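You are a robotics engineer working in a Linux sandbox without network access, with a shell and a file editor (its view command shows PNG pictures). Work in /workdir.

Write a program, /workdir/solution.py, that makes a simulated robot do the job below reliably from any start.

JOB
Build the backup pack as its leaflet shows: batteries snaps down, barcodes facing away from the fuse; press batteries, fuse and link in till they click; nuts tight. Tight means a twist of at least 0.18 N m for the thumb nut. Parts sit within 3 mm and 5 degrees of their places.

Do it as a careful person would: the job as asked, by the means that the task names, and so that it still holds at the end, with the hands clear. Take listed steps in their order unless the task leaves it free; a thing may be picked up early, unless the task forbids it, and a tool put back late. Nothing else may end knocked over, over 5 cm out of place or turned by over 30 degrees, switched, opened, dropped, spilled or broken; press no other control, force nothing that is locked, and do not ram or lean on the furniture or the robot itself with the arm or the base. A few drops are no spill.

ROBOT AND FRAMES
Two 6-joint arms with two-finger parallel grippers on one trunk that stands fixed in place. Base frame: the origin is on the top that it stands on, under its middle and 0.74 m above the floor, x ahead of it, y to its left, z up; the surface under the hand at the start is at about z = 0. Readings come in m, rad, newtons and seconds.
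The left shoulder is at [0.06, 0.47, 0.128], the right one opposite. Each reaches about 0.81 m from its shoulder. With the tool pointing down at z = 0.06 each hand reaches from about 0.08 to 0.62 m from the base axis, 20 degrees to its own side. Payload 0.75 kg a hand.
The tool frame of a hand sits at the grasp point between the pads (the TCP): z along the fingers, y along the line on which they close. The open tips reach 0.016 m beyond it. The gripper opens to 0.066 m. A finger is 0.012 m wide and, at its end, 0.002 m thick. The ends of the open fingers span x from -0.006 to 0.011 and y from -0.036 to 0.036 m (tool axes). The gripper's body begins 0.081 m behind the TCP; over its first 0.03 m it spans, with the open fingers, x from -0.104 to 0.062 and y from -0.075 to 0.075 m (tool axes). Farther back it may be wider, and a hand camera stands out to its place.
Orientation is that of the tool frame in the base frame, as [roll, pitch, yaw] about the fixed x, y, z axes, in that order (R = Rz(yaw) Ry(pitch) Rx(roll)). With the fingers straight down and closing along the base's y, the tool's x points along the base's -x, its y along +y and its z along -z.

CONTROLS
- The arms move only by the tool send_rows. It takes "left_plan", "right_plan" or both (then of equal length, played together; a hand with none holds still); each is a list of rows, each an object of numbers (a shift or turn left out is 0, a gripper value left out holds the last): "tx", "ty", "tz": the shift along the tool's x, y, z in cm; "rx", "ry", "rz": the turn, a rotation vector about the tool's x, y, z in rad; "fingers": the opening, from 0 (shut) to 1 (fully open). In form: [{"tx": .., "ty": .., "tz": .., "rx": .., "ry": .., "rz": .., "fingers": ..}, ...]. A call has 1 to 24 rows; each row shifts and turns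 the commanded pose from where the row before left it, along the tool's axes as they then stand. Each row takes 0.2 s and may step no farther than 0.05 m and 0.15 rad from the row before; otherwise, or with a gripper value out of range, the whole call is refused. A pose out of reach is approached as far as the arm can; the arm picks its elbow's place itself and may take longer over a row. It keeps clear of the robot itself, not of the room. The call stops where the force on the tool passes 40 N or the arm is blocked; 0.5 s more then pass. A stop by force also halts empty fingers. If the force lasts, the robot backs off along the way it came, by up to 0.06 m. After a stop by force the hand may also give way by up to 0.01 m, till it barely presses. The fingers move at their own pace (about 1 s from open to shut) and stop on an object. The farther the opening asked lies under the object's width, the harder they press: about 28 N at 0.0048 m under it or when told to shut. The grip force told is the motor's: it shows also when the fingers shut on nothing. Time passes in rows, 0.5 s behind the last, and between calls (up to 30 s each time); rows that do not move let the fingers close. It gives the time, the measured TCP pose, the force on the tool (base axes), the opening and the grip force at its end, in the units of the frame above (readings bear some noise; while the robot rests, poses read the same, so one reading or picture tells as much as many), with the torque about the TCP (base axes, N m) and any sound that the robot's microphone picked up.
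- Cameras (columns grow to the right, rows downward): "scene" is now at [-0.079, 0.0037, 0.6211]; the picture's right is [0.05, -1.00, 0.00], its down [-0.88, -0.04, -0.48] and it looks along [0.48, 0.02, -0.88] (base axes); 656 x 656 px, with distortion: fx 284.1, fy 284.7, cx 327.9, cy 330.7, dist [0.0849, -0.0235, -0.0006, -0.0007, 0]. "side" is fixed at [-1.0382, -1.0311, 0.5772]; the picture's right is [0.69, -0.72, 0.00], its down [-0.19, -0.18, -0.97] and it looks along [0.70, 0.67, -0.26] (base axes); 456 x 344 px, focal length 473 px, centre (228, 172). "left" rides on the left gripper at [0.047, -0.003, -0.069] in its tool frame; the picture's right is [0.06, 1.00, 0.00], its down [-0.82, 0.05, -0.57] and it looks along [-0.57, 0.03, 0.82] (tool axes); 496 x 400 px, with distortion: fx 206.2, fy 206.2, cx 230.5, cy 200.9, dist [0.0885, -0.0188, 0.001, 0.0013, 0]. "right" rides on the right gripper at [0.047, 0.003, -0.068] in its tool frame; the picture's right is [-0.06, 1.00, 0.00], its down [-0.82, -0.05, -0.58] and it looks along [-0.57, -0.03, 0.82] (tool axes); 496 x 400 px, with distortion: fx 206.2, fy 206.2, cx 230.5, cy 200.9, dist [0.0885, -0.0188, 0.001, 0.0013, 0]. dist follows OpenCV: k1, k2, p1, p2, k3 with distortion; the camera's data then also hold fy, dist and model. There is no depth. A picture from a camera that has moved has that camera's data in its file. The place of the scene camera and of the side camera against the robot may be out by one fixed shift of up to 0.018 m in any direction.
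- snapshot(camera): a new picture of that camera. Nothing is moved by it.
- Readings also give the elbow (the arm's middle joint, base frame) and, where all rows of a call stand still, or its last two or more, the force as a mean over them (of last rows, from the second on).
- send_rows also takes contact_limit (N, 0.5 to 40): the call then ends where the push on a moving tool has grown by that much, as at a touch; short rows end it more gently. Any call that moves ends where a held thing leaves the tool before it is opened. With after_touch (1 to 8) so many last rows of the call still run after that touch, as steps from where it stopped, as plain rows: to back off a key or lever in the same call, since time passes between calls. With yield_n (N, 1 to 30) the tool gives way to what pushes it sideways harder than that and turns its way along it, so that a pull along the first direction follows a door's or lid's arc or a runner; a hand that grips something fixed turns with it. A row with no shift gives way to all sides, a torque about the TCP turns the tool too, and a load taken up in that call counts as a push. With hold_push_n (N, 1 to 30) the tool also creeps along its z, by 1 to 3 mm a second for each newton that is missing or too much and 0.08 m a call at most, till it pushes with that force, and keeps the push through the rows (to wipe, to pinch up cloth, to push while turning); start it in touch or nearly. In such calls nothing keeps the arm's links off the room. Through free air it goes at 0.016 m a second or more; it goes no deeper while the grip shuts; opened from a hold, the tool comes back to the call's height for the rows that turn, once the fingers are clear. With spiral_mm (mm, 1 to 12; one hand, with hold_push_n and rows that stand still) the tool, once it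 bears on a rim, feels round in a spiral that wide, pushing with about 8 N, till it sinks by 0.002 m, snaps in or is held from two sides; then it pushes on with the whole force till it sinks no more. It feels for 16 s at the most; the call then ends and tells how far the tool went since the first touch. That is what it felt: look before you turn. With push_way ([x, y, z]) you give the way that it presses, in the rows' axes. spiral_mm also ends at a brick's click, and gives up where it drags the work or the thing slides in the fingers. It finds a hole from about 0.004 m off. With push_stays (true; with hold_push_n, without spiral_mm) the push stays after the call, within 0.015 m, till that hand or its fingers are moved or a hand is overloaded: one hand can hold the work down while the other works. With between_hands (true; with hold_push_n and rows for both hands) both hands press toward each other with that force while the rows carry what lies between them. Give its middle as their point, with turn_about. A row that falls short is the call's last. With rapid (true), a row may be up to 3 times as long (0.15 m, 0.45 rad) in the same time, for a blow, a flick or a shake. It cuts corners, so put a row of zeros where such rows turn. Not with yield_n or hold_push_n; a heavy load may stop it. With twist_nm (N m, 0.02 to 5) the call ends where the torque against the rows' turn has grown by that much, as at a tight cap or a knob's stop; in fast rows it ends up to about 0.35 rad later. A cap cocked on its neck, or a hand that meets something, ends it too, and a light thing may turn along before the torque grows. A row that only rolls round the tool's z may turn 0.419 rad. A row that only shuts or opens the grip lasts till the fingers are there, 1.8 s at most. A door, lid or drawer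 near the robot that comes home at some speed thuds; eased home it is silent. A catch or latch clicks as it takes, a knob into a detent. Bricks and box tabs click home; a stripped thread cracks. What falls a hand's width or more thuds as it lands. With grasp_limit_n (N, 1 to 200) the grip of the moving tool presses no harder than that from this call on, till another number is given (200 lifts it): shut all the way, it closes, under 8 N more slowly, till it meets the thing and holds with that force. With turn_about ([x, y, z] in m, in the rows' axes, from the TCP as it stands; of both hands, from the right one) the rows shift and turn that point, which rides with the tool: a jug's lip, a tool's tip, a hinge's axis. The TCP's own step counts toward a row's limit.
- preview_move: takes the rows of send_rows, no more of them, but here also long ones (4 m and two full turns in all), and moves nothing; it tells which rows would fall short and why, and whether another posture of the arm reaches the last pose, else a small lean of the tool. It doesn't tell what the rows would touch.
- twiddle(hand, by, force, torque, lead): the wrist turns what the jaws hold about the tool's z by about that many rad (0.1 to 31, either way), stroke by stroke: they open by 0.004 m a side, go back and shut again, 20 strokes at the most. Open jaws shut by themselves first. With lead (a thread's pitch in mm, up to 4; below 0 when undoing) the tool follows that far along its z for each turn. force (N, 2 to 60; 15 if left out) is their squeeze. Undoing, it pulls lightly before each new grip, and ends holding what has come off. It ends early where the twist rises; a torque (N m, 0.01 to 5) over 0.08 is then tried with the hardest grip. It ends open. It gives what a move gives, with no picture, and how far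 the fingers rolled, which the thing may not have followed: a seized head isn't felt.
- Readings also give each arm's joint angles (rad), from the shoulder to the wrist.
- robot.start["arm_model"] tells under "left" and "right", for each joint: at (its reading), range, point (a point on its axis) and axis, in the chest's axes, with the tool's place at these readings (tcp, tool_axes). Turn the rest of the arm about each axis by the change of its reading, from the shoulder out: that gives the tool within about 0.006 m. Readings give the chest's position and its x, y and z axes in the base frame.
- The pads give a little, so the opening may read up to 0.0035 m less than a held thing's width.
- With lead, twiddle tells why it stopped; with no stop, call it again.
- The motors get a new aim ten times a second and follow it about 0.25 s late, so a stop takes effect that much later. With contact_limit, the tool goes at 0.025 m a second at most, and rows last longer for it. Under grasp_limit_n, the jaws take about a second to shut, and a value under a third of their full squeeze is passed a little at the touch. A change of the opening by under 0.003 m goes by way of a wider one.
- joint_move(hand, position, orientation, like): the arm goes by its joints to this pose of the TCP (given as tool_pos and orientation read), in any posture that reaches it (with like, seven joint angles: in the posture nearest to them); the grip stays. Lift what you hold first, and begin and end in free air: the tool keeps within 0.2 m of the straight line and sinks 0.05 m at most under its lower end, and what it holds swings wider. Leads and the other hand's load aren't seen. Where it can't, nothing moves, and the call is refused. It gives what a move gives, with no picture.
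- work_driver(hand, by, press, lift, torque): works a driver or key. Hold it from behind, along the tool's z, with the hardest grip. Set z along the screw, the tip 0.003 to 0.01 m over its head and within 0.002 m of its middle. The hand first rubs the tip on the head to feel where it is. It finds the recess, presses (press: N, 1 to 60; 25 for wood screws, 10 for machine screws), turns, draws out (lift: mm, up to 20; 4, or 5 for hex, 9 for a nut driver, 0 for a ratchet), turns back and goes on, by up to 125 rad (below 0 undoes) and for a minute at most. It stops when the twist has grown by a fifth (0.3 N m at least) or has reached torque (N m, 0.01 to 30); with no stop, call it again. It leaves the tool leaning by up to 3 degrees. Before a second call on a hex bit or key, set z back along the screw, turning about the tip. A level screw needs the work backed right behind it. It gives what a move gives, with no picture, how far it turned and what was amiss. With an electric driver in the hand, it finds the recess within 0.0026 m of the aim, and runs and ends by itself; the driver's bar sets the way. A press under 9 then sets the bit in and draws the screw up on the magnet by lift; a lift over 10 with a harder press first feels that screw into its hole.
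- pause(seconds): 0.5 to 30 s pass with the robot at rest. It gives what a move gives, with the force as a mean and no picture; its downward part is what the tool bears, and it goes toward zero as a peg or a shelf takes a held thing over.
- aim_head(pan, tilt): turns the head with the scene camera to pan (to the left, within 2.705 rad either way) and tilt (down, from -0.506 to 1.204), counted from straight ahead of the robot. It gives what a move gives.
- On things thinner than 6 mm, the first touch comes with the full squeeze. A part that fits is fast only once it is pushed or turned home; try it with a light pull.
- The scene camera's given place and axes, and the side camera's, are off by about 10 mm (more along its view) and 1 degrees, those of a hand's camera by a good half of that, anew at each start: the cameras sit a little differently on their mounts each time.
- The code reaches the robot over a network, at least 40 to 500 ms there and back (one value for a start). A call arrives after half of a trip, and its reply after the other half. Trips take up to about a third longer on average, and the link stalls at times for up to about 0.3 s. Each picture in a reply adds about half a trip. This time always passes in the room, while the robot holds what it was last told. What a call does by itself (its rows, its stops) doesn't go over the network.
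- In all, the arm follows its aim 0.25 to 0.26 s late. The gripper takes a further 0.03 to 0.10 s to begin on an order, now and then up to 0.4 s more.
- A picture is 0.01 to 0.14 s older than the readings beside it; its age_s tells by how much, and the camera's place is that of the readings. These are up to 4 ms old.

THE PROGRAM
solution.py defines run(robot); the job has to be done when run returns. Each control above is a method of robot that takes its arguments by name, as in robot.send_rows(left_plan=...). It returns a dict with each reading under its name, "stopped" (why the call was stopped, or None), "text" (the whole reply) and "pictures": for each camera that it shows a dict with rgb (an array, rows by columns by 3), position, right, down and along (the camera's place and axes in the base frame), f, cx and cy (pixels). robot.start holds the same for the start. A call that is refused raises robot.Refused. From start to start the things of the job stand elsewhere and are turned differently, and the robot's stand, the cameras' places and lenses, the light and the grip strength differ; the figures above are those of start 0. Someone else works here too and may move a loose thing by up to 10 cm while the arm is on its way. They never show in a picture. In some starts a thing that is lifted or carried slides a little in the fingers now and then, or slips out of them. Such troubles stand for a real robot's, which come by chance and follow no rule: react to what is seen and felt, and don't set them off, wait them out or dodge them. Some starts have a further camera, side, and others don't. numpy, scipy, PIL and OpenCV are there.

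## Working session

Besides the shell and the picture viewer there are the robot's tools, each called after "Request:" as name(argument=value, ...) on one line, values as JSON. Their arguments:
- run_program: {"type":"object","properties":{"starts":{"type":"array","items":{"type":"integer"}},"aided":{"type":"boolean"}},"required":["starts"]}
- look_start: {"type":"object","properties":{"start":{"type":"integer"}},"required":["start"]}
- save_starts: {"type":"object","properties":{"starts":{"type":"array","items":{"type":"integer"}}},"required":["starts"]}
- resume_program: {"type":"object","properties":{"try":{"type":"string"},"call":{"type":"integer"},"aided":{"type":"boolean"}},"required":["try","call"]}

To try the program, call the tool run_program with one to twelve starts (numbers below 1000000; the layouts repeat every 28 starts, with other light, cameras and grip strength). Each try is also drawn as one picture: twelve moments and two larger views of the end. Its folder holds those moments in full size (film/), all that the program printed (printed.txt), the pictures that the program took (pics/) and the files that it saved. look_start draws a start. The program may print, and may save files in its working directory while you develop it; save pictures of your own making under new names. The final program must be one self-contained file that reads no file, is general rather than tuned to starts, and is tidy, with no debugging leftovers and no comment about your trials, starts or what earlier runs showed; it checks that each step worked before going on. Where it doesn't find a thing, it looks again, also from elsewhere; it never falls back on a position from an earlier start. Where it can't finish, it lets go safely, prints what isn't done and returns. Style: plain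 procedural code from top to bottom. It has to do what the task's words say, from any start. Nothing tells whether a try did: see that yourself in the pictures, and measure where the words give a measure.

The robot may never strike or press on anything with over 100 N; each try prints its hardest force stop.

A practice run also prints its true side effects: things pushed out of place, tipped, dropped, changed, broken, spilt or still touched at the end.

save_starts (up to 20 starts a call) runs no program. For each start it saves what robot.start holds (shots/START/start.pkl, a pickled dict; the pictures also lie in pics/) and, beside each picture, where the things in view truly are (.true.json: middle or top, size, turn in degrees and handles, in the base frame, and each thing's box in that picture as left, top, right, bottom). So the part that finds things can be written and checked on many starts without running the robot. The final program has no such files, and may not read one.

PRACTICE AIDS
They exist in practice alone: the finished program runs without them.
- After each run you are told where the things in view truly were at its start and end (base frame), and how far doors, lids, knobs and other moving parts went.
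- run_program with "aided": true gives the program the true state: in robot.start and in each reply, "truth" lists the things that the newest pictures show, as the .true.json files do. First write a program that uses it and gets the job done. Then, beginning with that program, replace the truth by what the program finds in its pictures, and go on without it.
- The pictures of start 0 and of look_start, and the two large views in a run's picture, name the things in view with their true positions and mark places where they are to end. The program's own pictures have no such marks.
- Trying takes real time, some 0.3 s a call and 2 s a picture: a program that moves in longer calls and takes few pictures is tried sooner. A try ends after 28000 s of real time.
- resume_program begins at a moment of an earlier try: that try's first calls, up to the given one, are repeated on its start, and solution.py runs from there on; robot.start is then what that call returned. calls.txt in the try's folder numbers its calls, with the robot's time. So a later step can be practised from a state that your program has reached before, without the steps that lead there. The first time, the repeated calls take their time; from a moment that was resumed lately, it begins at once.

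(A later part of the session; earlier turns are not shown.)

```bash
cd /workdir; cat src/i_plan.py src/k_job.py
```

```text
# ---------------------------------------------------------------- choosing a hand and a grasp

CLEAR_HEIGHT = 0.105
STEEPEST_LEAN = 54 * DEG
# Ways to hold a part: the axis along which the fingers close, its width there, a cost,
# and places for the pads (mm aside and up), the better ones first.
GRIPS = {
    'battery': [(0, 26.1, 0, [(0, 33), (0, 40), (0, 26), (0, 14)]),
                (1, 16.9, 0.7, [(0, 33), (0, 40), (8, 39), (-8, 39), (0, 26), (0, 14)]),
                (2, 48.5, 2, [(0, 24)])],
    'plate': [(0, 59.6, 0, [(0, 12)]), (1, 13.5, 1.5, [(0, 12), (15, 12), (-15, 12)])],
    'nut': [(0, 27, 0, [(0, 7.5), (0, 10)]), (2, 14.9, 2, [(0, 7.5)])],
    'fuse': [(1, 13.9, 0, [(0, 21), (0, 27), (9, 25), (-9, 25)]), (0, 32, 0.5, [(0, 21), (0, 27)]),
             (2, 34, 2, [(0, 17)])],
    'link': [(0, 22, 0, [(0, 22), (0, 29)]), (2, 37, 2, [(0, 18.5)])],
}
# How far the fingertips go past the pads' height, how much wider than the part they open (mm), and a cost.
MANNERS = [(3, 10, 0), (3, 6, 1.5), (-1.5, 7, 2.5)]
# The grasp in which a nut turns on the tool's own axis.
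TURNING_GRASP = hand_at(0, 0, 3.5) @ at(3)
# Flat spots on the stands where a part can be put down and grasped anew (mm).
SPOTS = {'base': [(3, -44, DECK), (80, -40, DECK), (-82, -40, DECK)],
         'battery board': [(x, -52, BOARD_TOP) for x in (-60, 0, 60)],
         'parts board': [(0, 33, BOARD_TOP), (-77, 33, BOARD_TOP), (45, -32, BOARD_TOP)]}
COST_OF_A_CARRY = 5.0


def grasps_of(kind):
    """All grasps of a kind of part, each with the tool's pose in the part's frame."""
    grasps = []
    for yaw in range(0, 360, 45 if kind in ROUND else 180):
        if kind == 'nut':
            grasps.append((at(yaw=yaw) @ TURNING_GRASP, 27, 37, 0, True))
        for axis, width, cost, pads in GRIPS[kind]:
            closing = [np.eye(4), about(2, np.pi / 2), about(1, np.pi / 2)][axis]
            for (rank, (aside, up)), (depth, spare, extra) in product(enumerate(pads), MANNERS):
                grasps += [(at(aside, 0, up) @ closing @ hand_at(0, 0, 0, yaw, lean) @ at(z=depth), width,
                            min(width + spare, FULL_OPENING / MM), cost + 0.4 * rank + extra, kind != 'nut')
                           for lean in np.arange(-180, 180, 7.5) if axis < 2 or yaw % 180 == 0]
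    poses, widths, openings, costs, for_seat = (np.array(column) for column in zip(*grasps))
    free = clearance(hand_points(poses, openings * MM), PARTS[kind], 0.005).min(1) > 0.002
    return dict(at=poses[free], width=widths[free] * MM, opening=openings[free] * MM, cost=costs[free],
                for_seat=for_seat[free])


GRASPS = {kind: grasps_of(kind) for kind in PARTS}


def backed(T, height):
    """Tool poses drawn up by a height, between the fingers' planes."""
    up = np.array([0, 0, 1]) - T[..., :3, 1] * T[..., 2:3, 1]
    T = T.copy()
    T[..., :3, 3] += up / up[..., 2:] * np.asarray(height)[..., None]
    return T


def aloft(T, load=1.0):
    """Tool poses drawn up till the hand, and a load whose lowest point is at that height, clear everything."""
    lowest = np.minimum(hand_points(T, FULL_OPENING)[..., 2].min(-1), load)
    return backed(T, np.maximum(CLEAR_HEIGHT - lowest, 0))


def corners_of(kind, T):
    return np.concatenate([solid['points'] + sign * solid['edge'] * np.array([0, 0, 1])
                           for solid in placed(T, PARTS[kind][:2] + PARTS[kind][-1:]) for sign in (1, -1)])


def lean_of(T):
    return np.arccos(np.clip(-T[..., 2, 2], -1, 1))


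def hand_costs(arm, stand, goals, openings, solids, load=1.0, spare=0.0):
    """How hard it is to bring a hand down to each of some poses (inf where it can't be done)."""
    costs = np.full(len(goals), np.inf)
    fix = nearest_fix(arm, stand, pose(goals[:, :3, 3].mean(0)) @ at(yaw=-90) @ DOWN)[0]
    which = np.flatnonzero((lean_of(goals) < STEEPEST_LEAN) & (np.abs(goals[:, 2, 1]) < 0.5)
                           & (np.linalg.norm(wrist_of(arm['hand'], as_read(fix, goals)), axis=1) < EASY_REACH))
    if len(which) == 0:
        return costs
    margin = np.minimum(*(leeway(arm['hand'], as_read(fix, T)) for T in (goals[which], aloft(goals[which], load))))
    which, margin = (values[margin > -0.006] for values in (which, margin))
    free = np.full(len(which), 0.01)
    for height in (0, 0.012, 0.03, 0.06):
        if len(which) == 0:
            return costs
        points = hand_points(backed(goals[which], height), openings[which])
        free = np.minimum(free, np.minimum(clearance(points, solids, 0.01 + spare), points[..., 2]).min(1) - spare)
        which, margin, free = (values[free > 0.001] for values in (which, margin, free))
    costs[which] = ((lean_of(goals[which]) / (35 * DEG)) ** 2 + (goals[which, 2, 1] / 0.25) ** 2
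                    + 3 * np.exp(-margin / 0.005) + 3 * np.exp((0.001 - free) / 0.0015))
    return costs


def rests_for(world, part, solids, lying):
    """Free places on the stands where a part can stand, or lie on a side."""
    kind = part['kind']
    if kind == 'plate':
        return [dict(stand='parts board', at=STOCK['parts board'][0][1] @ at(yaw=yaw), seat=False, cost=0.0)
                for yaw in (0, 180) if not lying]
    turns = [about(0, np.pi / 2), about(0, -np.pi / 2)][:1 if kind != 'battery' else 2] if lying else [np.eye(4)]
    rests = []
    for stand, turn in product(SPOTS, turns):
        T = turn @ inv(MIDDLES[kind])
        T = raised(T, -corners_of(kind, T)[:, 2].min() + (lying and kind == 'battery') * 0.0019)
        for spot, yaw in product(SPOTS[stand], range(0, 360, 45)):
            rest = at(*spot, yaw) @ T
            points = corners_of(kind, world[stand] @ rest) + [0, 0, 0.004]
            points = np.concatenate([points, (points + points.mean(0)) / 2])
            if clearance(points, solids, 0.005).min() > 0.0035:
                rests.append(dict(stand=stand, at=rest, seat=False, cost=0.0))
    return rests


def seats_for(part, seat):
    """A seat, and the same one turned where the part is alike that way round."""
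    step = 45 if part['kind'] in ROUND else 360 if part['kind'] == 'battery' else 180
    return [dict(stand='base', at=seat @ at(yaw=yaw), seat=True, cost=1.5 * (yaw != 0 and part['kind'] != 'nut'))
            for yaw in range(0, 360, step)]


def grasp_costs(arm, world, part, place, solids):
    """For each grasp of a part, how hard it is to take it from a place or put it there."""
    grasps = GRASPS[part['kind']]
    T = world[place['stand']] @ place['at']
    goals = T @ grasps['at']
    costs = hand_costs(arm, place['stand'], goals, grasps['opening'], solids, corners_of(part['kind'], T)[:, 2].min())
    if place['seat']:
        costs += np.where(grasps['for_seat'], 1.5 * (lean_of(goals) / (30 * DEG)) ** 4 + 0.2 * goals[:, 0, 0], np.inf)
    for hand, failed in part['failures']:
        unlike = np.linalg.norm((goals - failed)[:, :3] * [0.04, 0.04, 0.04, 1], axis=(1, 2))
        costs += 5 * (hand == arm['hand']) * np.exp(-(unlike / 0.02) ** 2)
    return costs + grasps['cost'] / 2 + place['cost']


def plan(world, arms, part, seat):
    """The first carry of the easiest way to get a part to its seat: the arm, the grasp and where it goes.

    Where one grasp can't do it, the way leads over rests at which the part is grasped anew.
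    """
    solids = surroundings(world, part)
    places = [dict(stand=part['on'], at=part['at'], seat=False, cost=0.0)] + seats_for(part, seat)
    costs = np.zeros((0, len(arms) * len(GRASPS[part['kind']]['at'])), np.float32)
    for lying, good_enough in ((None, 13), (False, 27), (True, np.inf)):
        if lying is not None:
            places += rests_for(world, part, solids, lying)
        added = [np.concatenate([grasp_costs(arm, world, part, place, solids) for arm in arms])
                 for place in places[len(costs):]]
        costs = np.concatenate([costs, np.reshape(added, (-1, costs.shape[1]))], dtype=np.float32)
        carries = np.array([(costs[:, np.isfinite(row)] + row[np.isfinite(row)]).min(1, initial=np.inf) for row in costs])
        carries += COST_OF_A_CARRY
        to_go = np.where([place['seat'] for place in places], 0, np.inf)
        for _ in range(4):
            to_go = np.minimum(to_go, (carries + to_go).min(1))
        if to_go[0] < good_enough:
            break
    else:
        return None
    goal = np.argmin(carries[0] + to_go)
    arm, k = divmod(np.argmin(costs[0] + costs[goal]), costs.shape[1] // len(arms))
    grasp = {name: values[k] for name, values in GRASPS[part['kind']].items()}
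    log('plan', part['kind'], arms[arm]['hand'], 'total', to_go[0], 'first', carries[0, goal], places[goal]['stand'], 'SEAT' if places[goal]['seat'] else 'rest', places[goal]['at'][:3, 3] / MM, 'w', grasp['width'] / MM, grasp['opening'] / MM, 'tip', (grasp['at'] @ FINGERTIPS)[:3, 3] / MM, 'lean', lean_of(place_of(world, part) @ grasp['at']) / DEG, lean_of(places[goal]['at'] @ grasp['at']) / DEG)
    return arms[arm], grasp, places[goal]


def viewpoints(world, arms, stand, spot, count):
    """An arm, and poses in which its camera looks at a spot from different sides."""
    poses = [pose(spot) @ at(yaw=yaw_of(world[stand]) / DEG + yaw) @ hand_at(0, -back, 0, 0, lean)
             for yaw in range(0, 360, 30) for back in (35, 10, 60) for lean in (0, 15, -15, 30, -30)]
    poses = aloft(np.array(poses))
    eyes = (poses @ arms[0]['mount'])[:, :3, 3]
    sights = unit(spot - eyes)
    askew = np.arccos(np.sum(sights * (poses @ arms[0]['mount'])[:, :3, 2], 1))
    solids = surroundings(world)
    options = []
    for arm in arms:
        costs = hand_costs(arm, stand, poses, np.full(len(poses), FULL_OPENING), solids, spare=0.006)
        costs += (askew / (25 * DEG)) ** 4 + ((np.arccos(-sights[:, 2]) - 25 * DEG) / (12 * DEG)) ** 2
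        costs += 0.3 * (1 + poses[:, :3, 0] @ world[stand][:3, 1])
        chosen, total = [], 0.0
        while len(chosen) < count and np.isfinite(costs.min()):
            k = np.argmin(costs)
            chosen.append(poses[k])
            total += costs[k] - 20
            costs += 8 * np.exp(-(np.linalg.norm(sights - sights[k], axis=1) / 0.35) ** 2)
        options.append((total, arm, chosen))
    return min(options, key=lambda option: option[0])[1:]


# ---------------------------------------------------------------- finding things

# Where the search for each stand begins.
SEARCH_FROM = {'base': (0.16, 0.0), 'battery board': (0.16, 0.28), 'parts board': (0.16, -0.24), 'leaflet': (0.3, 0.05)}


def survey(robot, world):
    """Parks the hands and finds the stands with the scene camera. Returns its picture."""
    for arm in world['arms']:
        park(arm, world)
    view = scene_view(robot)
    for stand, (x, y) in SEARCH_FROM.items():
        around = world.get(stand, pose((x, y, 0), (0, 0, -90 * DEG)))
        found = find_stand(view, world, stand, around, 0.13)
        if found is None:
            found = find_stand(scene_view(robot), world, stand, around, 0.25)
        if found is None and stand not in world:
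            raise Trouble(f'the {stand} is not in sight')
        if found is not None and (stand not in world or np.any(np.abs(gap(around, found)) > spread(8, 8, 8, 3, 3, 3))):
            world[stand] = found
    return view


def look_from(arm, world, stand, goal):
    """A picture from a high pose, and whether the stand in it has shown where the camera truly is."""
    take_turn(arm, world)
    travel(arm, world, stand, goal, FULL_OPENING)
    view = hand_view(arm)
    return view, sight_stand(arm, view, world, stand)


def nearest_stand(world, spot):
    return min(SPOTS, key=lambda stand: clearance(spot[None] * [1, 1, 0], placed(world[stand], STANDS[stand][:1]), 1.0)[0])


def examine(world, part, spot):
    """Looks at a spot from several sides for a lost part. Returns whether it was found."""
    stand, kind = nearest_stand(world, spot), part['kind']
    arm, goals = viewpoints(world, world['arms'], stand, spot, 4)
    looks = [look_from(arm, world, stand, goal) for goal in sorted(goals, key=lambda T: inverse(arm['hand'], T)[5])]
    views = [view for view, sure in looks if sure] or [view for view, _ in looks[:1]]
    T = locate(views, kind, surroundings(world), spot)
    if T is None:
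        return False
    if kind in ROUND:
        upright = abs(T[2, 2]) > 0.995
        T = T @ about(2, -yaw_of(inv(world[stand]) @ T) * T[2, 2] if upright else -np.arctan2(T[2, 0], T[2, 1]))
    part.update(on=stand, at=inv(world[stand]) @ T, votes=0, clicked=False)
    for view in views:
        check_barcode(view, world, part)
    log('FOUND', kind, stand, (T @ MIDDLES[kind])[:3, 3] / MM, T[:3, 2], truth_of(arm, part))
    return True


def new_spots(view, world, part, tried):
    """Places in a picture where a lost part may lie, the nearest to where it was lost first."""
    spots = [spot for _, spot in patches(view, part['kind'], surroundings(world))]
    spots = [spot for spot in spots if np.linalg.norm((spot - part['near'])[:2]) < 0.4
             and all(np.linalg.norm(spot - other) > 0.025 for other in tried)]
    log('spots', [(spot / MM).round() for spot in spots], view=view)
    return sorted(spots, key=lambda spot: np.linalg.norm(spot - part['near']))[:3]


def find_part(robot, world, part):
    """Looks for a lost part with the scene camera, and then over the whole place with the hands' cameras."""
    view = survey(robot, world)
    over = [part['near'] * [1, 1, 0]] + [(world[stand] @ at(x, y))[:3, 3] for stand in SPOTS
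                                         for x in (-80, 80) for y in (-70, 70)]
    over.sort(key=lambda spot: np.linalg.norm(spot - part['near']))
    tried = []
    while True:
        for spot in new_spots(view, world, part, tried):
            tried.append(spot)
            if examine(world, part, spot):
                return
        goals = []
        while over and not goals:
            stand = nearest_stand(world, over[0])
            arm, goals = viewpoints(world, world['arms'], stand, over.pop(0), 1)
        if not goals:
            raise Trouble(f"the {part['kind']} is nowhere to be seen")
        view = look_from(arm, world, stand, goals[0])[0]


def get_to_know(world):
    """Lets each hand's camera see the stands that it works on."""
    left, right = world['arms']
    for arm, stand, x in ((right, 'parts board', 0), (right, 'base', 40), (left, 'base', -30)):
        for goal in viewpoints(world, [arm], stand, (world[stand] @ at(x, 0, 30))[:3, 3], 3)[1]:
            if look_from(arm, world, stand, goal)[1]:
                break


def read_barcode(world, battery):
    """Looks at a battery till it is clear where its barcode is; reads those beside it too."""
    stand, T = battery['on'], place_of(world, battery)
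    arm, goals = viewpoints(world, world['arms'], stand, (T @ MIDDLES['battery'])[:3, 3], 8)
    for goal in [goal for goal in goals if abs(faces_camera(goal @ arm['mount'], T)) > 0.28][:4]:
        view, sure = look_from(arm, world, stand, goal)
        for part in world['parts']:
            if sure and part['on'] == stand and part['kind'] == 'battery' and part['votes'] == 0:
                if sight_part(view, world, part, NEAR_ITS_PLACE):
                    check_barcode(view, world, part)
        if battery['votes']:
            return
    lose(world, battery, 'does not show its barcode')


# ---------------------------------------------------------------- the job

ATTEMPTS = 16


def in_seat(world, part, seat):
    """Whether a part stands in its seat, though perhaps not fully home."""
    D = inv(world['base'] @ seat) @ place_of(world, part)
    rim, depth = RIMS[part['kind']]
    return (np.hypot(*D[:2, 3]) < 0.003 and D[2, 3] < rim - depth / 2 and D[2, 2] > 0.97
            and (part['kind'] in ROUND or D[0, 0] > 0.97 or (part['kind'] != 'battery' and D[0, 0] < -0.97)))


def carry_once(world, part, seat):
    """Takes a part one carry nearer to its seat. Returns whether it is in it now, fast and as it should be."""
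    kind = part['kind']
    if kind == 'battery' and part['votes'] == 0:
        read_barcode(world, part)
    choice = plan(world, world['arms'], part, seat)
    if choice is None:
        lose(world, part, 'lies where neither hand can take it')
    arm, grasp, place = choice
    take_turn(arm, world)
    begun = place['seat'] and in_seat(world, part, seat)
    pick(arm, world, part, grasp)
    arm['heard'] = ''
    if begun:
        goal = world['base'] @ place['at'] @ inv(part['at'])
    else:
        part['clicked'] = False
        move(arm, backed(tool(arm), 0.022), stride=0.008, push=0)
        injected(arm, world, part, place)
        if not place['seat']:
            put_down(arm, world, place)
            return False
        goal = enter(arm, world, place)
    if kind == 'nut':
        screw_down(arm, world, place)
        return True
    (lay_on if kind == 'plate' else press_home)(arm, world, place, goal)
    view = hand_view(arm)
    if not (sight_stand(arm, view, world, 'base') and sight_part(view, world, part, spread(1, 1, 0.3, 1, 1, 1.5))):
        lose(world, part, 'is not seen in its place')
    log('SEATED', kind, gap(place['at'], part['at']) / spread(1, 1, 1, 1, 1, 1), truth_of(arm, part))
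    return check_barcode(view, world, part) and in_seat(world, part, seat)


def free_hand(arm, world):
    """Puts down what a hand holds, on the rest that is easiest to get to."""
    part = arm['held']
    solids = surroundings(world)
    rests = rests_for(world, part, solids, False) + rests_for(world, part, solids, True)
    goals = np.array([world[rest['stand']] @ rest['at'] @ inv(part['at']) for rest in rests])
    costs = hand_costs(arm, 'base', goals, np.full(len(goals), part['opening']), solids, load=0.008)
    for k in np.argsort(costs)[:3]:
        try:
            if arm['held'] and np.isfinite(costs[k]):
                put_down(arm, world, rests[k])
        except Trouble as trouble:
            print(trouble)
    if arm['held']:
        travel(arm, world, 'base', in_the_open(arm, tool(arm)))
        send(arm, rows_through(arm, [raised(arm['aim'], -0.11)]), contact_limit=6)
        arm['held'] = None
        part.update(on=None, near=tool(arm)[:3, 3])
        grip(arm, part['opening'])


def fit_part(robot, world, part, seat):
    """Gets a part into its seat, looking again and beginning anew after each mishap. Returns whether it is there."""
    for _ in range(ATTEMPTS):
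        try:
            for arm in world['arms']:
                if arm['held']:
                    survey(robot, world)
                    free_hand(arm, world)
            if part['on'] is None:
                find_part(robot, world, part)
            if carry_once(world, part, seat):
                return True
        except Trouble as trouble:
            print(trouble)
            log('TROUBLE', trouble)
            if 'nowhere' in str(trouble):
                break
    return False


def steps_of(world):
    """The leaflet's steps: what goes where on the base."""
    seats = ([('battery', at(x, y, DECK)) for x, y in SOCKETS] + [('clamp plate', at(0, STUDS[0][1], PLATE_SEAT))]
             + [('thumb nut', at(x, y, NUT_SEAT)) for x, y in STUDS]
             + [('fuse', at(*FUSE_SOCKET, DECK)), ('link', at(*LINK_SOCKET, DECK))])
    return [(name, part, seat) for part, (name, seat) in zip(world['parts'], seats)]


def get_ready(robot, world):
    survey(robot, world)
    for arm in world['arms']:
        calibrate(arm)
    get_to_know(world)


def new_world(robot):
    return dict(arms=[new_arm(robot, hand) for hand in ('left', 'right')],
                parts=[dict(kind=kind, on=stand, at=T, failures=[], votes=0, clicked=False)
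                       for stand in STOCK for kind, T in STOCK[stand]])


def finish(world, steps):
    for arm in world['arms']:
        try:
            if arm['held']:
                free_hand(arm, world)
        except Trouble as trouble:
            print(trouble)
        park(arm, world)
    print('Not done: ' + ', '.join(name for name, *_ in steps) if steps else 'The backup pack is built.')


def run(robot):
    world = new_world(robot)
    steps = steps_of(world)
    try:
        get_ready(robot, world)
        checkpoint(world, 'ready')
        while steps and fit_part(robot, world, *steps[0][1:]):
            steps.pop(0)
            checkpoint(world, 'step%d' % (11 - len(steps)))
    except Trouble as trouble:
        print(trouble)
    finish(world, steps)
```

```bash
cd /workdir; cat src/j_handle.py; cat dev/rec.py dev/none.py dev/ov.py dev/rd.py
```

```text
# ---------------------------------------------------------------- getting about

# Halfway between the robot's pole and the far side of the stands, where the hand has room to turn.
OPEN_LINE = 0.18


def highest(arm, T):
    """The pose over T in which the hand and its load clear everything, or the highest that the arm reaches."""
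    part = arm['held']
    top = aloft(T, corners_of(part['kind'], T @ part['at'])[:, 2].min() if part else 1.0)
    ladder = np.array([T + share * (top - T) for share in np.linspace(1, 0, 16)])
    return ladder[np.argmax(np.minimum(leeway(arm['hand'], as_read(arm['fix'], ladder)), -0.008))]


def in_the_open(arm, T):
    """An upright pose beside T with room all round, the wrist rolled as at T."""
    side = SIDE[arm['hand']]
    via = pose((OPEN_LINE, -side * np.clip(-side * T[1, 3], 0.02, 0.28), T[2, 3])) @ DOWN
    rolls = side * inverse(arm['hand'], as_read(arm['fix'], np.array([via, T])))[:, 5]
    return highest(arm, via @ about(2, rolls[1] - rolls[0]))


def route(arm, world, start, end):
    """Poses that lead from start to end at a safe height, clear of the robot's body and of the leaflet."""
    leaflet = placed(world['leaflet'], STANDS['leaflet']) if 'leaflet' in world else []
    ways = []
    for vias in ([], [end], [start], [start, end]):
        goals = [start] + [in_the_open(arm, T) for T in vias] + [end]
        line = line_through(dict(arm, read=as_read(arm['fix'], start)), goals[1:], 0.02)
        free = clearance(hand_points(as_true(arm['fix'], line), FULL_OPENING), leaflet, 0.03).min(1) - 0.012
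        margins = np.minimum(leeway(arm['hand'], line), free)
        ways.append((margins.min() - min(margins[0], margins[-1], 0.004), goals))
        if ways[-1][0] > -0.002:
            break
    if len(ways) > 1: log('detour', [round(w[0] * 1000, 1) for w in ways])
    return max(ways, key=lambda way: way[0])[1]


def travel(arm, world, stand, goal, opening=None, down=True):
    """Takes the tool up and across to over a pose near a stand, and down to it if asked."""
    up = highest(arm, tool(arm))
    if not arm['aim known']:
        move(arm, up, stride=0.02, push=0)
        regain_aim(arm)
    up = as_read(arm['fix'], up)
    arm['fix'] = nearest_fix(arm, stand, goal)[0]
    goals = route(arm, world, as_true(arm['fix'], up), highest(arm, goal))
    if not move(arm, *goals, *([goal] if down else []), opening=opening):
        if np.linalg.norm((tool(arm) - (goal if down else goals[-1]))[:3, 3]) > 0.015:
            raise Trouble(f"the {arm['hand']} hand can't get to its place by the {stand}")


def park(arm, world):
    """Takes a hand out to its own side, clear of the work and of the scene camera's view."""
    if not arm['parked']:
        rest = pose((0.22, -0.34 * SIDE[arm['hand']], 0)) @ hand_at(0, 0, 150, -90)
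        for _ in range(3):
            try:
                travel(arm, world, 'table', rest)
                break
            except Trouble as trouble:
                print(trouble)
        arm['parked'] = True


def take_turn(arm, world):
    """Parks the other arm, so that this one has the room to itself."""
    for other in world['arms']:
        if other is not arm:
            park(other, world)


def hover(arm, world, stand, goal, first, opening=None):
    """One step toward a pose from which to look. Where the readings' error isn't known yet, it stays high."""
    if first or np.linalg.norm(gap(goal, tool(arm))[:3]) > 0.012:
        travel(arm, world, stand, goal, opening, down=not first or nearest_fix(arm, stand, goal)[1] < 0.11)
    else:
        move(arm, goal, stride=0.015)


def off_by(arm, goal):
    """How far the tool is from a pose, with its tilt counted in."""
    return np.linalg.norm((tool(arm) - goal)[:3, 3] * [1, 1, 0.5]) + 0.1 * np.linalg.norm(gap(goal, tool(arm))[3:])


def height_over(arm, goal):
    return (tool(arm) - goal)[2, 3]


# ---------------------------------------------------------------- picking and placing

NEAR_ITS_PLACE = spread(2.5, 2.5, 0.4, 1.2, 1.2, 3.5)
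# How high above its seat a part first meets it, and how much deeper it is surely in.
RIMS = {'battery': (0.0118, 0.003), 'fuse': (0.0099, 0.003), 'link': (0.012, 0.003),
        'plate': (0.015, 0.005), 'nut': (0.010, 0.0022)}
DITHER = [(0, 0), (0, 0), (1.3, 0), (-1.3, 0), (0, 1.3), (0, -1.3)]


def lose(world, part, why):
    part.update(near=place_of(world, part)[:3, 3], on=None)
    raise Trouble(f"the {part['kind']} {why}")


def check_barcode(view, world, part):
    """Adds what a picture shows of a battery's barcode to what is known. Returns whether that still holds."""
    if part['kind'] != 'battery':
        return True
    vote = barcode_vote(view, place_of(world, part), surroundings(world, part))
    part['votes'] += vote
    if part['votes'] < 0:
        part.update(at=part['at'] @ at(yaw=180), votes=1)
    return vote >= 0


def over_top(world, part, goal):
    """How far the tool must be drawn up from a pose for its fingertips to clear a part."""
    return max(corners_of(part['kind'], place_of(world, part))[:, 2].max() - hand_points(goal, 0.0)[:, 2].min(), 0)


def pick(arm, world, part, grasp):
    """Shuts the fingers on a part."""
    stand = part['on']
    goal = place_of(world, part) @ grasp['at']
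    above = over_top(world, part, goal)
    for attempt in range(5):
        hover(arm, world, stand, backed(goal, above + 0.016), attempt == 0, grasp['opening'])
        view = hand_view(arm)
        sure = sight_stand(arm, view, world, stand)
        seen = sight_part(view, world, part, NEAR_ITS_PLACE * (1 if sure else np.array([2.5, 2.5, 2, 1, 1, 1])))
        goal = place_of(world, part) @ grasp['at']
        if off_by(arm, backed(goal, above + 0.016)) < 0.006 and (seen or attempt > 1):
            break
    if not seen:
        lose(world, part, 'is not where it was')
    if not check_barcode(view, world, part):
        raise Trouble("the battery's barcode is not where it was thought to be")
    part['failures'].append((arm['hand'], goal))
    settle(arm, backed(goal, above + 0.003), max((grasp['opening'] - grasp['width']) / 2 - 0.0025, 0.0015))
    move(arm, goal, stride=0.008, push=0)
    log('at grasp', gap(goal, tool(arm)) / spread(1, 1, 1, 1, 1, 1), arm['force'])
    if np.linalg.norm(gap(goal @ PADS, tool(arm) @ PADS)[:3]) > 0.0055:
        raise Trouble(f"the fingers do not get round the {part['kind']}")
    grip(arm, 0)
    log('gripped', arm['width'] * 1000, gap(goal, tool(arm)) / spread(1, 1, 1, 1, 1, 1), arm['force'])
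    if not -0.0035 < arm['width'] - grasp['width'] < 0.002:
        grip(arm, grasp['opening'])
        lose(world, part, 'was not between the fingers')
    miss = gap(goal @ PADS, tool(arm) @ PADS) * [1, 0, 1, 0, 1, 0]
    part.update(on='hand', at=PADS @ inv(pose(miss[:3], miss[3:])) @ inv(grasp['at'] @ PADS), width=arm['width'],
                opening=grasp['opening'])
    part['failures'].pop()
    arm['held'] = part


def line_up(arm, world, place, rim, within, aside=(0, 0)):
    """Brings the held part to just above where it first meets its place. Returns the tool's pose at the place."""
    part, stand = arm['held'], place['stand']
    goal = world[stand] @ place['at'] @ inv(part['at'])
    for attempt in range(5):
        hover(arm, world, stand, raised(goal, rim + 0.013), attempt == 0 and off_by(arm, raised(goal, rim + 0.013)) > 0.012)
        view = hand_view(arm)
        seen = sight_held(arm, view)
        if not sight_stand(arm, view, world, stand):
            raise Trouble(f'the {stand} is not in sight')
        goal = world[stand] @ place['at'] @ inv(part['at'])
        if off_by(arm, raised(goal, rim + 0.013)) < 0.005 and (seen or attempt > 1):
            break
    if not seen and place['seat']:
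        raise Trouble(f"the {part['kind']} does not sit as expected in the fingers")
    along = unit(np.cross(goal[:3, 1], (0, 0, 1)))
    goal = pose((aside[0] * along + aside[1] * goal[:3, 1]) * MM) @ goal
    settle(arm, raised(goal, rim + 0.0025), within, stride=0.005)
    return goal


def let_go(arm, world, place):
    """Opens the fingers on a part that stands in a place, and draws them up clear of it."""
    part = arm['held']
    move(arm, tool(arm), push=0)
    arm['held'] = None
    part.update(on=place['stand'], at=place['at'])
    grip(arm, min(part['opening'], part['width'] + 0.009))
    move(arm, backed(tool(arm), over_top(world, part, tool(arm)) + 0.014), stride=0.012, push=0)


def put_down(arm, world, place):
    goal = line_up(arm, world, place, 0.008, 0.002)
    move(arm, raised(goal, -0.001), stride=0.004, push=1.5)
    log('put down', gap(world[place['stand']] @ place['at'], tool(arm) @ arm['held']['at']) / spread(1, 1, 1, 1, 1, 1), arm['force'])
    let_go(arm, world, place)


def enter(arm, world, place):
    """Gets the held part over the rim of its seat. Returns the tool's pose at the seat."""
    part = arm['held']
    rim, depth = RIMS[part['kind']]
    for aside in DITHER:
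        goal = line_up(arm, world, place, rim, 0.0011, aside)
        move(arm, raised(goal, rim - depth - 0.0035), stride=0.003, push=0.1)
        log('entered', part['kind'], gap(world['base'] @ place['at'], tool(arm) @ part['at']) / spread(1, 1, 1, 1, 1, 1), arm['force'], truth_of(arm, part))
        if height_over(arm, goal) > rim - depth and part['kind'] != 'nut':
            send(arm, [{}] * 3, hold_push_n=5, spiral_mm=5, push_way=(-tool(arm)[2, :3]).tolist())
            lose_aim(arm)
            log('spiral', gap(world['base'] @ place['at'], tool(arm) @ part['at']) / spread(1, 1, 1, 1, 1, 1), arm['force'])
        if height_over(arm, goal) <= rim - depth and np.linalg.norm((tool(arm) - goal)[:2, 3]) < 0.004:
            return goal
        move(arm, raised(tool(arm), rim + 0.01 - height_over(arm, goal)), stride=0.008, push=0)
        if not arm['aim known']:
            regain_aim(arm)
    raise Trouble(f"the {part['kind']} does not go into its place")


def clicked(arm):
    return 'snap' in arm['heard'] or 'click' in arm['heard']


def press_home(arm, world, place, goal):
    """Presses the held part into its socket till it clicks, and lets go."""
    part = arm['held']
    for force in (13, 19, 25):
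        if not clicked(arm):
            move(arm, raised(tool(arm), -max(height_over(arm, goal), 0)), stride=0.004, push=force)
            log('pressed', force, gap(world['base'] @ place['at'], tool(arm) @ part['at']) / spread(1, 1, 1, 1, 1, 1), arm['force'], arm['heard'])
    part['clicked'] = part['clicked'] or clicked(arm)
    let_go(arm, world, place)
    if not part['clicked']:
        raise Trouble(f"the {part['kind']} has not clicked")


def lay_on(arm, world, place, goal):
    """Lowers the held plate along the studs till it lies on the batteries, and lets go."""
    move(arm, raised(tool(arm), -height_over(arm, goal)), stride=0.003, push=3)
    log('down', gap(world['base'] @ place['at'], tool(arm) @ arm['held']['at']) / spread(1, 1, 1, 1, 1, 1), arm['force'])
    if height_over(arm, goal) > 0.003:
        raise Trouble('the plate does not go down the studs')
    let_go(arm, world, place)


# ---------------------------------------------------------------- the thumb nuts

STROKE = 2.85
PITCH = 0.001
NUT_OPENING = 0.038
TIGHTENING_TWIST = 0.25


def rolled(arm, T):
    """T, turned round its own z as the tool now is."""
    return T @ about(2, yaw_of(inv(T) @ tool(arm)))


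def sight_nut(arm, world, nut):
    """With the hand above a nut on its stud, finds how high the nut is over its seat."""
    view = hand_view(arm)
    if not (sight_stand(arm, view, world, 'base') and sight_part(view, world, nut, spread(0.4, 0.4, 2.5, 1, 1, 1))):
        lose(world, nut, 'is not on its stud')
    log('nut at', nut['at'][:3, 3] / MM, truth_of(arm, nut))
    return nut['at'][2, 3] - NUT_SEAT * MM


def screw_down(arm, world, place):
    """Runs the held nut down its stud with a light grip, then tightens it with the full one."""
    nut, side = arm['held'], SIDE[arm['hand']]
    seat = world['base'] @ place['at']
    axis = seat @ at(yaw=round(yaw_of(inv(seat) @ tool(arm) @ inv(DOWN)) / DEG)) @ TURNING_GRASP
    height = (tool(arm) @ nut['at'] - seat)[2, 3]
    arm['held'], stops = None, 0
    rest_at(arm, tool(arm))
    for stroke in range(18):
        nut.update(on='base', at=raised(place['at'], height))
        grip(arm, 0, grasp_limit_n=200 if stops else 10)
        gripped, begin = arm['width'] > 0.022, side * arm['joints'][5]
        if gripped and stops:
            free = roll_to(arm, min(begin + 0.9, STROKE), 0.05, twist_nm=TIGHTENING_TWIST)
        else:
            free = gripped and roll_to(arm, STROKE, 0.41, twist_nm=0.12)
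        height = max(height - PITCH * (side * arm['joints'][5] - begin) / (2 * np.pi), 0)
        stops = 0 if free else stops + 1
        log('stroke', free, side * arm['joints'][5] - begin, height * 1000, (tool(arm) - axis)[:3, 3] * 1000, arm['width'] * 1000, arm['reply'][arm['hand'] + '_moment'])
        grip(arm, NUT_OPENING, grasp_limit_n=200)
        if not gripped or not arm['aim known'] or stroke == 1:
            move(arm, raised(rolled(arm, axis), height + 0.022), stride=0.01, push=0)
            regain_aim(arm)
            move(arm, raised(axis, height + 0.02), stride=0.01)
            nut['at'] = raised(place['at'], height)
            height = max(sight_nut(arm, world, nut), 0)
            if stops >= 3:
                break
            settle(arm, raised(axis, height + 0.013), 0.0015, stride=0.006)
            move(arm, raised(axis, height + 0.0005), stride=0.006, push=0)
        rest_at(arm, raised(axis, height + 0.0005))
        if not stops or side * arm['joints'][5] > STROKE - 1:
            roll_to(arm, 0 if stops else -STROKE, 0.41)
    if stops < 3 or height > 0.002 or not gripped:
        raise Trouble('the nut is not tight')


# ---- development only: record every call ----
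import pickle as _pk, os as _os, time as _time
np.set_printoptions(precision=2, suppress=True, linewidth=200)
_N = [0]
if 'injected' not in globals():
    def injected(*a): pass
def log_reply(arm, reply):
    arm['reply'] = reply; arm['force'] = np.array(reply[arm['hand'] + '_contact_force'])
def checkpoint(world, name):
    keep = [(a.pop('robot'), a.pop('reply')) for a in world['arms']]
    _pk.dump(world, open('state_%s.pkl' % name.replace(' ', '_'), 'wb'))
    for a, (r, p) in zip(world['arms'], keep): a.update(robot=r, reply=p)
    log('CHECKPOINT', name, 'cpu %.0f' % _time.process_time())
def restore(robot, blob):
    import base64
    world = _pk.loads(base64.b64decode(blob))
    for a in world['arms']:
        a['robot'] = robot; a['reply'] = robot.start
        if a['hand'] + '_tool_pos' in robot.start: take_reading(a, robot.start)
    return world
_view_of = view_of
def view_of(picture, width=None):
    v = _view_of(picture, width); v['shot'] = picture.get('shot'); return v
def log(*a, view=None, T=None, solids=None, others=()):
    tag = ''
    if view is not None:
        _N[0] += 1; tag = '[%03d]' % _N[0]
        REC.note('view', n=_N[0], what=a, T=T, solids=_pk.dumps(solids), others=_pk.dumps(others), width=view['width'], hidden=np.packbits(view['hidden']), camera=view['camera'], held=_pk.dumps(view['held']), shot=view['shot'])
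    print('%4d %6.1f' % (REC.n, REC.clock), tag, *[round(float(x), 3) if isinstance(x, (float, np.floating)) else x for x in a], file=REC.out, flush=True)
def truth_of(arm, part):
    name = dict(battery='backup battery', plate='clamp plate', nut='thumb nut', fuse='fuse carrier', link='link plug')[part['kind']]
    c = [t for t in REC.truth if t['name'] == name]
    if not c: return ''
    t = min(c, key=lambda t: np.linalg.norm(np.array(t['centre']) - arm['read'][:3, 3]) - 0.2 * (t['tilt'] > 20))
    return 'TRUE %s yaw %s tilt %s foot %.0f' % (t['centre'], t['yaw'], t['tilt'], t['foot_top_z'][0] * 1000)
class _Rec:
    def __init__(s, robot):
        s._r = robot; s.start = robot.start; s.Refused = robot.Refused; s.log = [('start', {}, s._pack(robot.start))]; s.n = 0; s.clock = 0; s.shots = 0; s.truth = []
        s.out = open('log.txt', 'w')
    def _pack(s, r):
        r = dict(r); pics = {}
        for c, p in r.get('pictures', {}).items():
            p = dict(p); p['png'] = cv2.imencode('.jpg', p.pop('rgb'), [cv2.IMWRITE_JPEG_QUALITY, 97, cv2.IMWRITE_JPEG_SAMPLING_FACTOR, cv2.IMWRITE_JPEG_SAMPLING_FACTOR_444])[1]; pics[c] = p
        r['pictures'] = pics
        return r
    def note(s, kind, **kw):
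        s.log.append(('note', dict(kw, kind=kind), {}))
    def __getattr__(s, n):
        def f(**kw):
            r = getattr(s._r, n)(**kw); s.n += 1; s.clock = r.get('clock', s.clock); s.truth = r.get('truth') or s.truth
            if n == 'snapshot':
                s.shots += 1
                for p in r['pictures'].values(): p['shot'] = s.shots
            s.log.append((n, kw, s._pack(r)))
            extra = [l for l in r['text'].split('\n') if not l.startswith(('clock', 'left_', 'right_', 'chest', 'head pan', 'taken', 'left joints', 'right joints'))]
            if extra or r.get('stopped'): print('%4d %6.1f   >' % (s.n, s.clock), n, extra, file=s.out, flush=True)
            return r
        return f
_run = run
REC = None
def run(robot):
    global REC
    REC = _Rec(robot)
    try:
        _run(REC)
    finally:
        _pk.dump(REC.log, open('log.pkl', 'wb'))

"""ov.py run n1+n2 ... : overlays into tmp/m.png"""
from tools import *
N=noted(sys.argv[1]); ims=[]; s=float(os.environ.get('S',1.0)); crop=eval(os.environ.get('CROP','None'))
for a in sys.argv[2:]:
    items=[]
    for n,c in zip(a.split('+'),[(0,255,0),(255,0,255),(0,255,255),(255,255,0)]):
        v,T,so,ot=view_n(N,int(n))
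        if T is not None and not os.environ.get('RAW'): items.append((T,so,ot,c))
    ims.append(draw(v,items,s=s,crop=crop))
mont(ims,'/workdir/tmp/m.png',int(os.environ.get('C',min(len(ims),2 if len(ims)==4 else 3))),sys.argv[2:])
"""rd.py run first last [hand]: readings"""
import sys; sys.path.insert(0,'/workdir/dev')
from tools import *
L=load(sys.argv[1]); k=0; h=(sys.argv[4:] or ['left'])[0]
for n,kw,r in L[1:]:
    if n=='note': continue
    k+=1
    if int(sys.argv[2])<=k<=int(sys.argv[3]) and h+'_tool_pos' in r: print(k,n,r['clock'],r[h+'_tool_pos'],r[h+'_orientation'],'w',r[h+'_grip_width'],r[h+'_grasp_force'],r[h+'_contact_force'], len(kw.get(h+'_plan',[])), r.get('heard') or '', (r.get('stopped') or '')[:90])
```

```bash
cd /workdir; grep -n "CHECKPOINT" runs/025_start26/log.txt; awk '/CHECKPOINT step4/{f=1} f' runs/025_start26/log.txt | cut -c1-260 | head -120
```

```text
10:  22   31.9  CHECKPOINT ready cpu 7
41:  45   70.8  CHECKPOINT step1 cpu 10
67:  66  101.5  CHECKPOINT step2 cpu 12
86:  82  125.7  CHECKPOINT step3 cpu 14
110: 101  152.4  CHECKPOINT step4 cpu 17
 101  152.4  CHECKPOINT step4 cpu 17
 103  156.5 [056] sight battery board 0.804 238 [ 1.55 -2.09  0.04 -0.12 -0.45 -0.48] unlike 0.102
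 103  156.5 [057] part battery 0.7 19 0.768 [-0.02  0.1  -0.   -0.09 -0.04  0.37]
 103  156.5  barcode -0.413 [0.01 0.41] 0.012
 103  156.5 [058] part battery 0.967 37 0.882 [-0.08  0.03  0.    0.05  0.02  0.15]
 103  156.5  barcode -0.381 [0.27 0.33] 0.811
 103  156.5  plan battery left total 7.947 first 7.947 base SEAT [-44.   -0.9  22. ] w 16.9 26.9 tip [-7.61 -0.   36.03] lean 7.188 7.5
 105  162.2 [059] sight battery board 0.748 237 [-2.52 -0.65  0.13 -0.37  0.94 -0.07] unlike 0.061
 105  162.2 [060] part battery 0.924 63 0.873 [ 0.05 -0.03 -0.01  0.21 -0.03  0.14]
 107  163.7 [061] sight battery board 0.738 233 [-0.17 -0.22  0.06 -0.14  0.04  0.04] unlike 0.006
 107  163.7 [062] part battery 0.909 62 0.894 [-0.03  0.07 -0.01  0.23  0.   -0.54]
 108  165.4  settle [-0.63  0.44 -0.2  -0.18 -0.35 -0.11]
 109  166.8  at grasp [-0.5  -1.05 -1.    0.35 -0.02 -0.24] [-0.2 -0.5  1.8]
 110  167.8  gripped 16.4 [-0.25 -0.72 -0.77  0.22  0.1  -0.14] [1.3 0.3 0.5]
 114  176.3 [063] held battery 0.622 50 [ 0.24  0.03  0.02 -0.02 -1.46  0.03]
 114  176.3 [064] sight base 0.946 402 [-1.39 -2.51 -3.06 -0.28 -0.09 -0.17] unlike 0.24
 116  178.4 [065] held battery 0.901 72 [-0.04  0.04  2.3   0.03 -8.83 -0.2 ]
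 116  178.4 [066] sight base 0.903 391 [0.31 1.65 0.39 0.27 0.13 0.92] unlike 0.065
 118  180.4 [067] held battery 0.911 72 [ 0.06 -0.01 -0.01  0.01  0.24  0.  ]
 118  180.4 [068] sight base 0.879 401 [ 0.13  1.89  0.29  0.08 -0.24  0.17] unlike 0.017
 120  181.9 [069] held battery 0.904 72 [-0.09  0.06 -0.01  0.02  0.1  -0.23]
 120  181.9 [070] sight base 0.87 380 [-0.02 -0.16  0.08 -0.07 -0.02 -0.07] unlike 0.005
 121  183.6  settle [-0.02  1.2   1.18 -0.05  0.16 -0.24]
 122  184.6  settle [-0.82  0.89 -0.01 -0.08 -0.29  0.32]
 123  185.6  settle [-0.18  1.15 -0.33 -0.2  -0.13 -0.16]
 124  186.6  settle [ 0.47  0.67  0.82 -0.16  0.02  0.07]
 125  188.2  entered battery [ 2.19 -0.31 10.72 -0.12 -0.57 -0.34] [-0.8  3.8 11.4] TRUE [0.164, 0.076, 0.058] yaw -95.0 tilt 7 foot 32
 126  205.1   > send_rows ['the left tool went since the first touch: [0.0005, 0.0082, -0.006]']
 126  205.1  spiral [-5.32  0.38  4.78  0.07 -1.15  0.35] [-2.2  0.2  7.5]
 130  209.4 [071] held battery 0.658 52 [-0.16  0.01 -0.01  0.03 -0.34 -0.16]
 130  209.4 [072] sight base 0.89 393 [ 0.04 -0.16 -0.16  0.12  0.03 -0.04] unlike 0.005
 131  211.3  settle [-1.88 -0.36 -0.84  0.19 -0.06 -0.2 ]
 132  212.3  settle [-0.13  0.39 -0.17 -0.04 -0.18 -0.21]
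 133  214.1  entered battery [-0.29 -0.56  9.54 -0.15 -0.09 -0.08] [0.3 3.8 8.5] TRUE [0.164, 0.077, 0.058] yaw -94.0 tilt 9 foot 31
 134  230.9   > send_rows ['the left tool went since the first touch: [0.0008, 0.0066, -0.0051]', 'stopped in row 3 (left hand): it sank and bears again, or is held from two sides; the commanded pose is now the measured one']
 134  230.9  spiral [-6.2   1.13  4.2   1.04 -1.01 -0.57] [ 0.3 -1.1 -1. ]
 138  234.2 [073] held battery 0.786 62 [-0.18  0.04 -0.01  0.07 -0.2  -0.34]
 138  234.2 [074] sight base 0.877 383 [-0.08  0.1   0.06  0.04  0.02  0.02] unlike 0.003
 139  236.2  settle [-0.32  1.28 -0.25 -0.2  -0.33 -0.16]
 140  237.2  settle [-0.52  1.06  1.27 -0.1  -0.06  0.08]
 141  238.8  entered battery [-0.72 -0.44  9.23 -0.07 -0.38 -0.26] [-1.1  3.8  9.1] TRUE [0.164, 0.077, 0.058] yaw -95.0 tilt 9 foot 32
 142  254.6   > send_rows ['the left tool went since the first touch: [0.0007, 0.0057, -0.0054]', 'stopped in row 3 (left hand): it sank and bears again, or is held from two sides; the commanded pose is now the measured one']
 142  254.6  spiral [-6.27  1.26  3.59  1.18 -0.59  0.26] [-0.3  0.5  2.5]
 146  257.8 [075] held battery 0.8 64 [ 0.2   0.02 -0.   -0.01  0.11  0.06]
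 146  257.8 [076] sight base 0.887 390 [ 0.06  0.15 -0.1  -0.01 -0.04  0.03] unlike 0.002
 147  259.8  settle [-1.04  0.37  0.1  -0.02 -0.25 -0.12]
 148  261.4  entered battery [ 2.61  0.35 10.08  0.06 -0.35 -0.25] [-0.3  4.7 11.1] TRUE [0.164, 0.074, 0.058] yaw -95.0 tilt 8 foot 32
 149  277.8   > send_rows ['the left tool went since the first touch: [0.0033, 0.008, -0.0029]']
 149  277.8  spiral [-4.33  2.01  7.73 -0.85 -0.48 -2.11] [-6.2  2.   9.8]
 153  281.9 [077] held battery 0.852 68 [-0.29 -0.05 -0.01  0.02 -0.12 -0.13]
 153  281.9 [078] sight base 0.877 387 [-0.11 -0.39  0.21  0.05  0.07  0.03] unlike 0.002
 154  284.1  settle [ 0.1  -0.44 -0.4   0.06 -0.04 -0.05]
 155  286.0  entered battery [ 0.84 -0.71  8.79  0.1  -0.31  0.05] [-0.3  3.9  7.7] TRUE [0.163, 0.076, 0.058] yaw -95.0 tilt 9 foot 32
 156  288.2  pressed 13 [ 2.92  0.13  7.99  0.11 -1.42  0.25] [-1.2  9.8 21.3] 
 157  290.4  pressed 19 [ 4.08  2.08  2.64  0.29 -1.94  0.38] [-1.3  7.6 17.5] 
 158  292.9  pressed 25 [ 0.87  2.63 -2.37  0.07 -1.56  0.57] [-0.4  9.3 20.5] 
 161  296.4  TROUBLE the battery has not clicked
 161  296.4  plan battery left total 5.748 first 5.748 base SEAT [-44.   -0.9  22. ] w 16.9 26.9 tip [ 0. -0. 30.] lean 0.0 0.0
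 164  303.8 [079] sight base 0.808 362 [0.33 0.19 0.26 0.18 0.35 0.18] unlike 0.063
 164  303.8 [080] part battery 0.422 17 0.598 [ 1.43  0.04 -0.    0.02 -0.02  0.52]
 165  305.6  settle [-0.04  0.76 -0.84 -0.24 -0.04 -0.24]
 166  307.1  at grasp [-0.34  0.88 -0.84 -0.24  0.03 -0.18] [-0.2  0.2  1.2]
 167  308.1  gripped 16.1 [ 0.12  0.25 -0.04 -0.12  0.04 -0.01] [-0.4 -0.7  3.1]
 168  309.9  pressed 13 [-0.25  1.78  0.01  0.14  0.14  0.54] [ 0.2 -0.5  2.7] 
 169  311.9  pressed 19 [-0.15  1.79 -0.19  0.13  0.26  0.44] [-0.3  1.   7.3] 
 170  314.4  pressed 25 [ 0.02  1.72 -0.38  0.02  0.43  0.45] [-0.8  2.  11.4] 
 173  317.8  TROUBLE the battery has not clicked
 173  317.8  plan battery left total 5.748 first 5.748 base SEAT [-44.   -0.9  22. ] w 16.9 26.9 tip [ 0. -0. 30.] lean 0.0 0.0
 175  319.6 [081] sight base 0.81 357 [-0.11 -0.02  0.16 -0.08 -0.05  0.03] unlike 0.001
 175  319.6 [082] part battery 0.375 15 0.615 [ 1.48 -0.05 -0.    0.02  0.04  0.44]
 176  321.7  settle [-0.64 -0.17 -0.78  0.03  0.16  0.05]
 177  323.1  at grasp [-0.33 -0.07 -1.28  0.03  0.22  0.16] [ 0.1 -0.8  1.1]
 178  324.2  gripped 16.3 [-0.34 -0.17  0.72  0.14  0.01  0.29] [-0.9  0.   3.5]
 179  326.0  pressed 13 [-0.25  1.08  0.1  -0.19  0.13  0.16] [0.  0.5 2.9] 
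 180  328.0  pressed 19 [-0.15  1.19 -0.09 -0.19  0.24  0.17] [ 0.2 -0.3  7.8] 
 181  330.4  pressed 25 [-0.07  1.03 -0.27 -0.3   0.53  0.13] [-1.1  1.8 11.9] 
 184  333.9  TROUBLE the battery has not clicked
 184  333.9  plan battery left total 5.748 first 5.748 base SEAT [-44.   -0.9  22. ] w 16.9 26.9 tip [ 0. -0. 30.] lean 0.0 0.0
 186  335.7 [083] sight base 0.801 366 [ 0.03  0.06 -0.28  0.11  0.03 -0.01] unlike 0.001
 186  335.7 [084] part battery 0.416 17 0.602 [ 1.73 -0.03 -0.    0.03  0.04  0.9 ]
 187  337.6  settle [ 0.02  0.36 -0.17  0.03  0.14 -0.02]
 188  339.0  at grasp [ 0.23  0.47 -0.57  0.14  0.24 -0.21] [ 0.  -0.4  1.2]
 189  340.1  gripped 16.3 [-0.01 -0.22  0.63 -0.03  0.14  0.03] [-0.3 -0.2  2.9]
 190  341.9  pressed 13 [-0.28  1.3   0.   -0.01  0.13  0.93] [-0.6  1.   3.2] 
 191  343.9  pressed 19 [-0.61  1.25  0.12 -0.07  0.43  0.84] [-0.8  3.   9.2] 
 192  346.3  pressed 25 [-0.05  1.41 -0.46 -0.18  0.71  0.86] [-1.2  2.2 13.4] 
 195  349.8  TROUBLE the battery has not clicked
 195  349.8  plan battery left total 5.748 first 5.748 base SEAT [-44.   -0.9  22. ] w 16.9 26.9 tip [ 0. -0. 30.] lean 0.0 0.0
 197  351.6 [085] sight base 0.807 362 [-0.16 -0.12 -0.08  0.06  0.08  0.03] unlike 0.002
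 197  351.6 [086] part battery 0.433 18 0.608 [ 1.82 -0.03 -0.    0.03  0.02  0.77]
 198  353.3  settle [ 0.11  0.24 -0.67 -0.07 -0.09 -0.15]
 199  354.8  at grasp [-0.09  0.36 -0.97 -0.07 -0.03 -0.16] [-0.2 -0.7  0.6]
 200  355.8  gripped 16.1 [-0.1   0.16 -0.57 -0.01  0.    0.24] [ 0.2 -0.4  5. ]
 201  357.6  pressed 13 [-1.21  1.62  0.22 -0.02  0.42  0.67] [0.1 0.4 3.9] 
 202  359.6  pressed 19 [-1.14  1.55  0.14 -0.13  0.7   0.75] [-0.9  1.8  7.7] 
 203  362.1  pressed 25 [-1.21  1.36 -0.04 -0.13  1.04  0.72] [-1.5  2.6 12.8] 
 206  365.5  TROUBLE the battery has not clicked
 206  365.5  plan battery left total 5.748 first 5.748 base SEAT [-44.   -0.9  22. ] w 16.9 26.9 tip [ 0. -0. 30.] lean 0.0 0.0
 208  367.3 [087] sight base 0.808 364 [ 0.11 -0.07 -0.03  0.09 -0.01 -0.05] unlike 0.001
 208  367.3 [088] part battery 0.395 16 0.609 [ 1.71 -0.16 -0.01  0.03  0.1   0.67]
 209  369.1  settle [-0.6  -0.29 -0.   -0.17 -0.   -0.19]
 210  370.5  at grasp [-0.   -0.39 -0.7  -0.06  0.12 -0.02] [ 0.7 -0.1  0.7]
 211  371.6  gripped 16.1 [ 0.1  -0.39 -0.5  -0.05  0.13  0.09] [ 0.1 -1.7  2.8]
 212  373.4  pressed 13 [-0.57  0.81  0.21 -0.16  0.3   0.61] [-0.2  0.4  3.8] 
 213  375.4  pressed 19 [-0.81  0.96  0.13 -0.11  0.71  0.58] [-0.8  1.1  9.2] 
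 214  377.9  pressed 25 [-1.14  1.18  0.17 -0.22  1.34  0.58] [-1.8  2.4 12.9] 
 217  381.3  TROUBLE the battery has not clicked
 217  381.3  plan battery left total 5.748 first 5.748 base SEAT [-44.   -0.9  22. ] w 16.9 26.9 tip [ 0. -0. 30.] lean 0.0 0.0
 219  383.7 [089] sight base 0.808 363 [ 0.2   0.13 -0.13 -0.02  0.01  0.  ] unlike 0.001
 219  383.7 [090] part battery 0.378 15 0.606 [ 1.49 -0.21 -0.01  0.02  0.1   0.39]
 220  385.6  settle [-0.41  0.13 -0.93 -0.07  0.26  0.08]
 221  387.0  at grasp [-0.6   0.38 -0.63 -0.07  0.25 -0.03] [-0.8  0.5  1.2]
 222  388.2  gripped 16.0 [-0.61  0.18 -0.33  0.04  0.25 -0.04] [-0.3 -1.2  2.8]
 223  390.0  pressed 13 [-0.52  1.34  0.13 -0.21  0.54  0.35] [-1.   2.9  5.4] 
 224  392.1  pressed 19 [-1.16  1.33  0.29 -0.44  1.32  0.59] [-0.8  2.2  7.5] 
 225  394.5  pressed 25 [-1.46  1.11  0.26 -0.61  2.07  0.6 ] [-2.4  2.9 12.3] 
 228  397.9  TROUBLE the battery has not clicked
 228  397.9  plan battery left total 5.748 first 5.748 base SEAT [-44.   -0.9  22. ] w 16.9 26.9 tip [ 0. -0. 30.] lean 0.0 0.0
 230  399.9 [091] sight base 0.805 370 [-0.23  0.08 -0.04  0.01 -0.04  0.08] unlike 0.002
 230  399.9 [092] part battery 0.422 17 0.596 [ 1.14 -0.09 -0.    0.02  0.01  0.63]
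```

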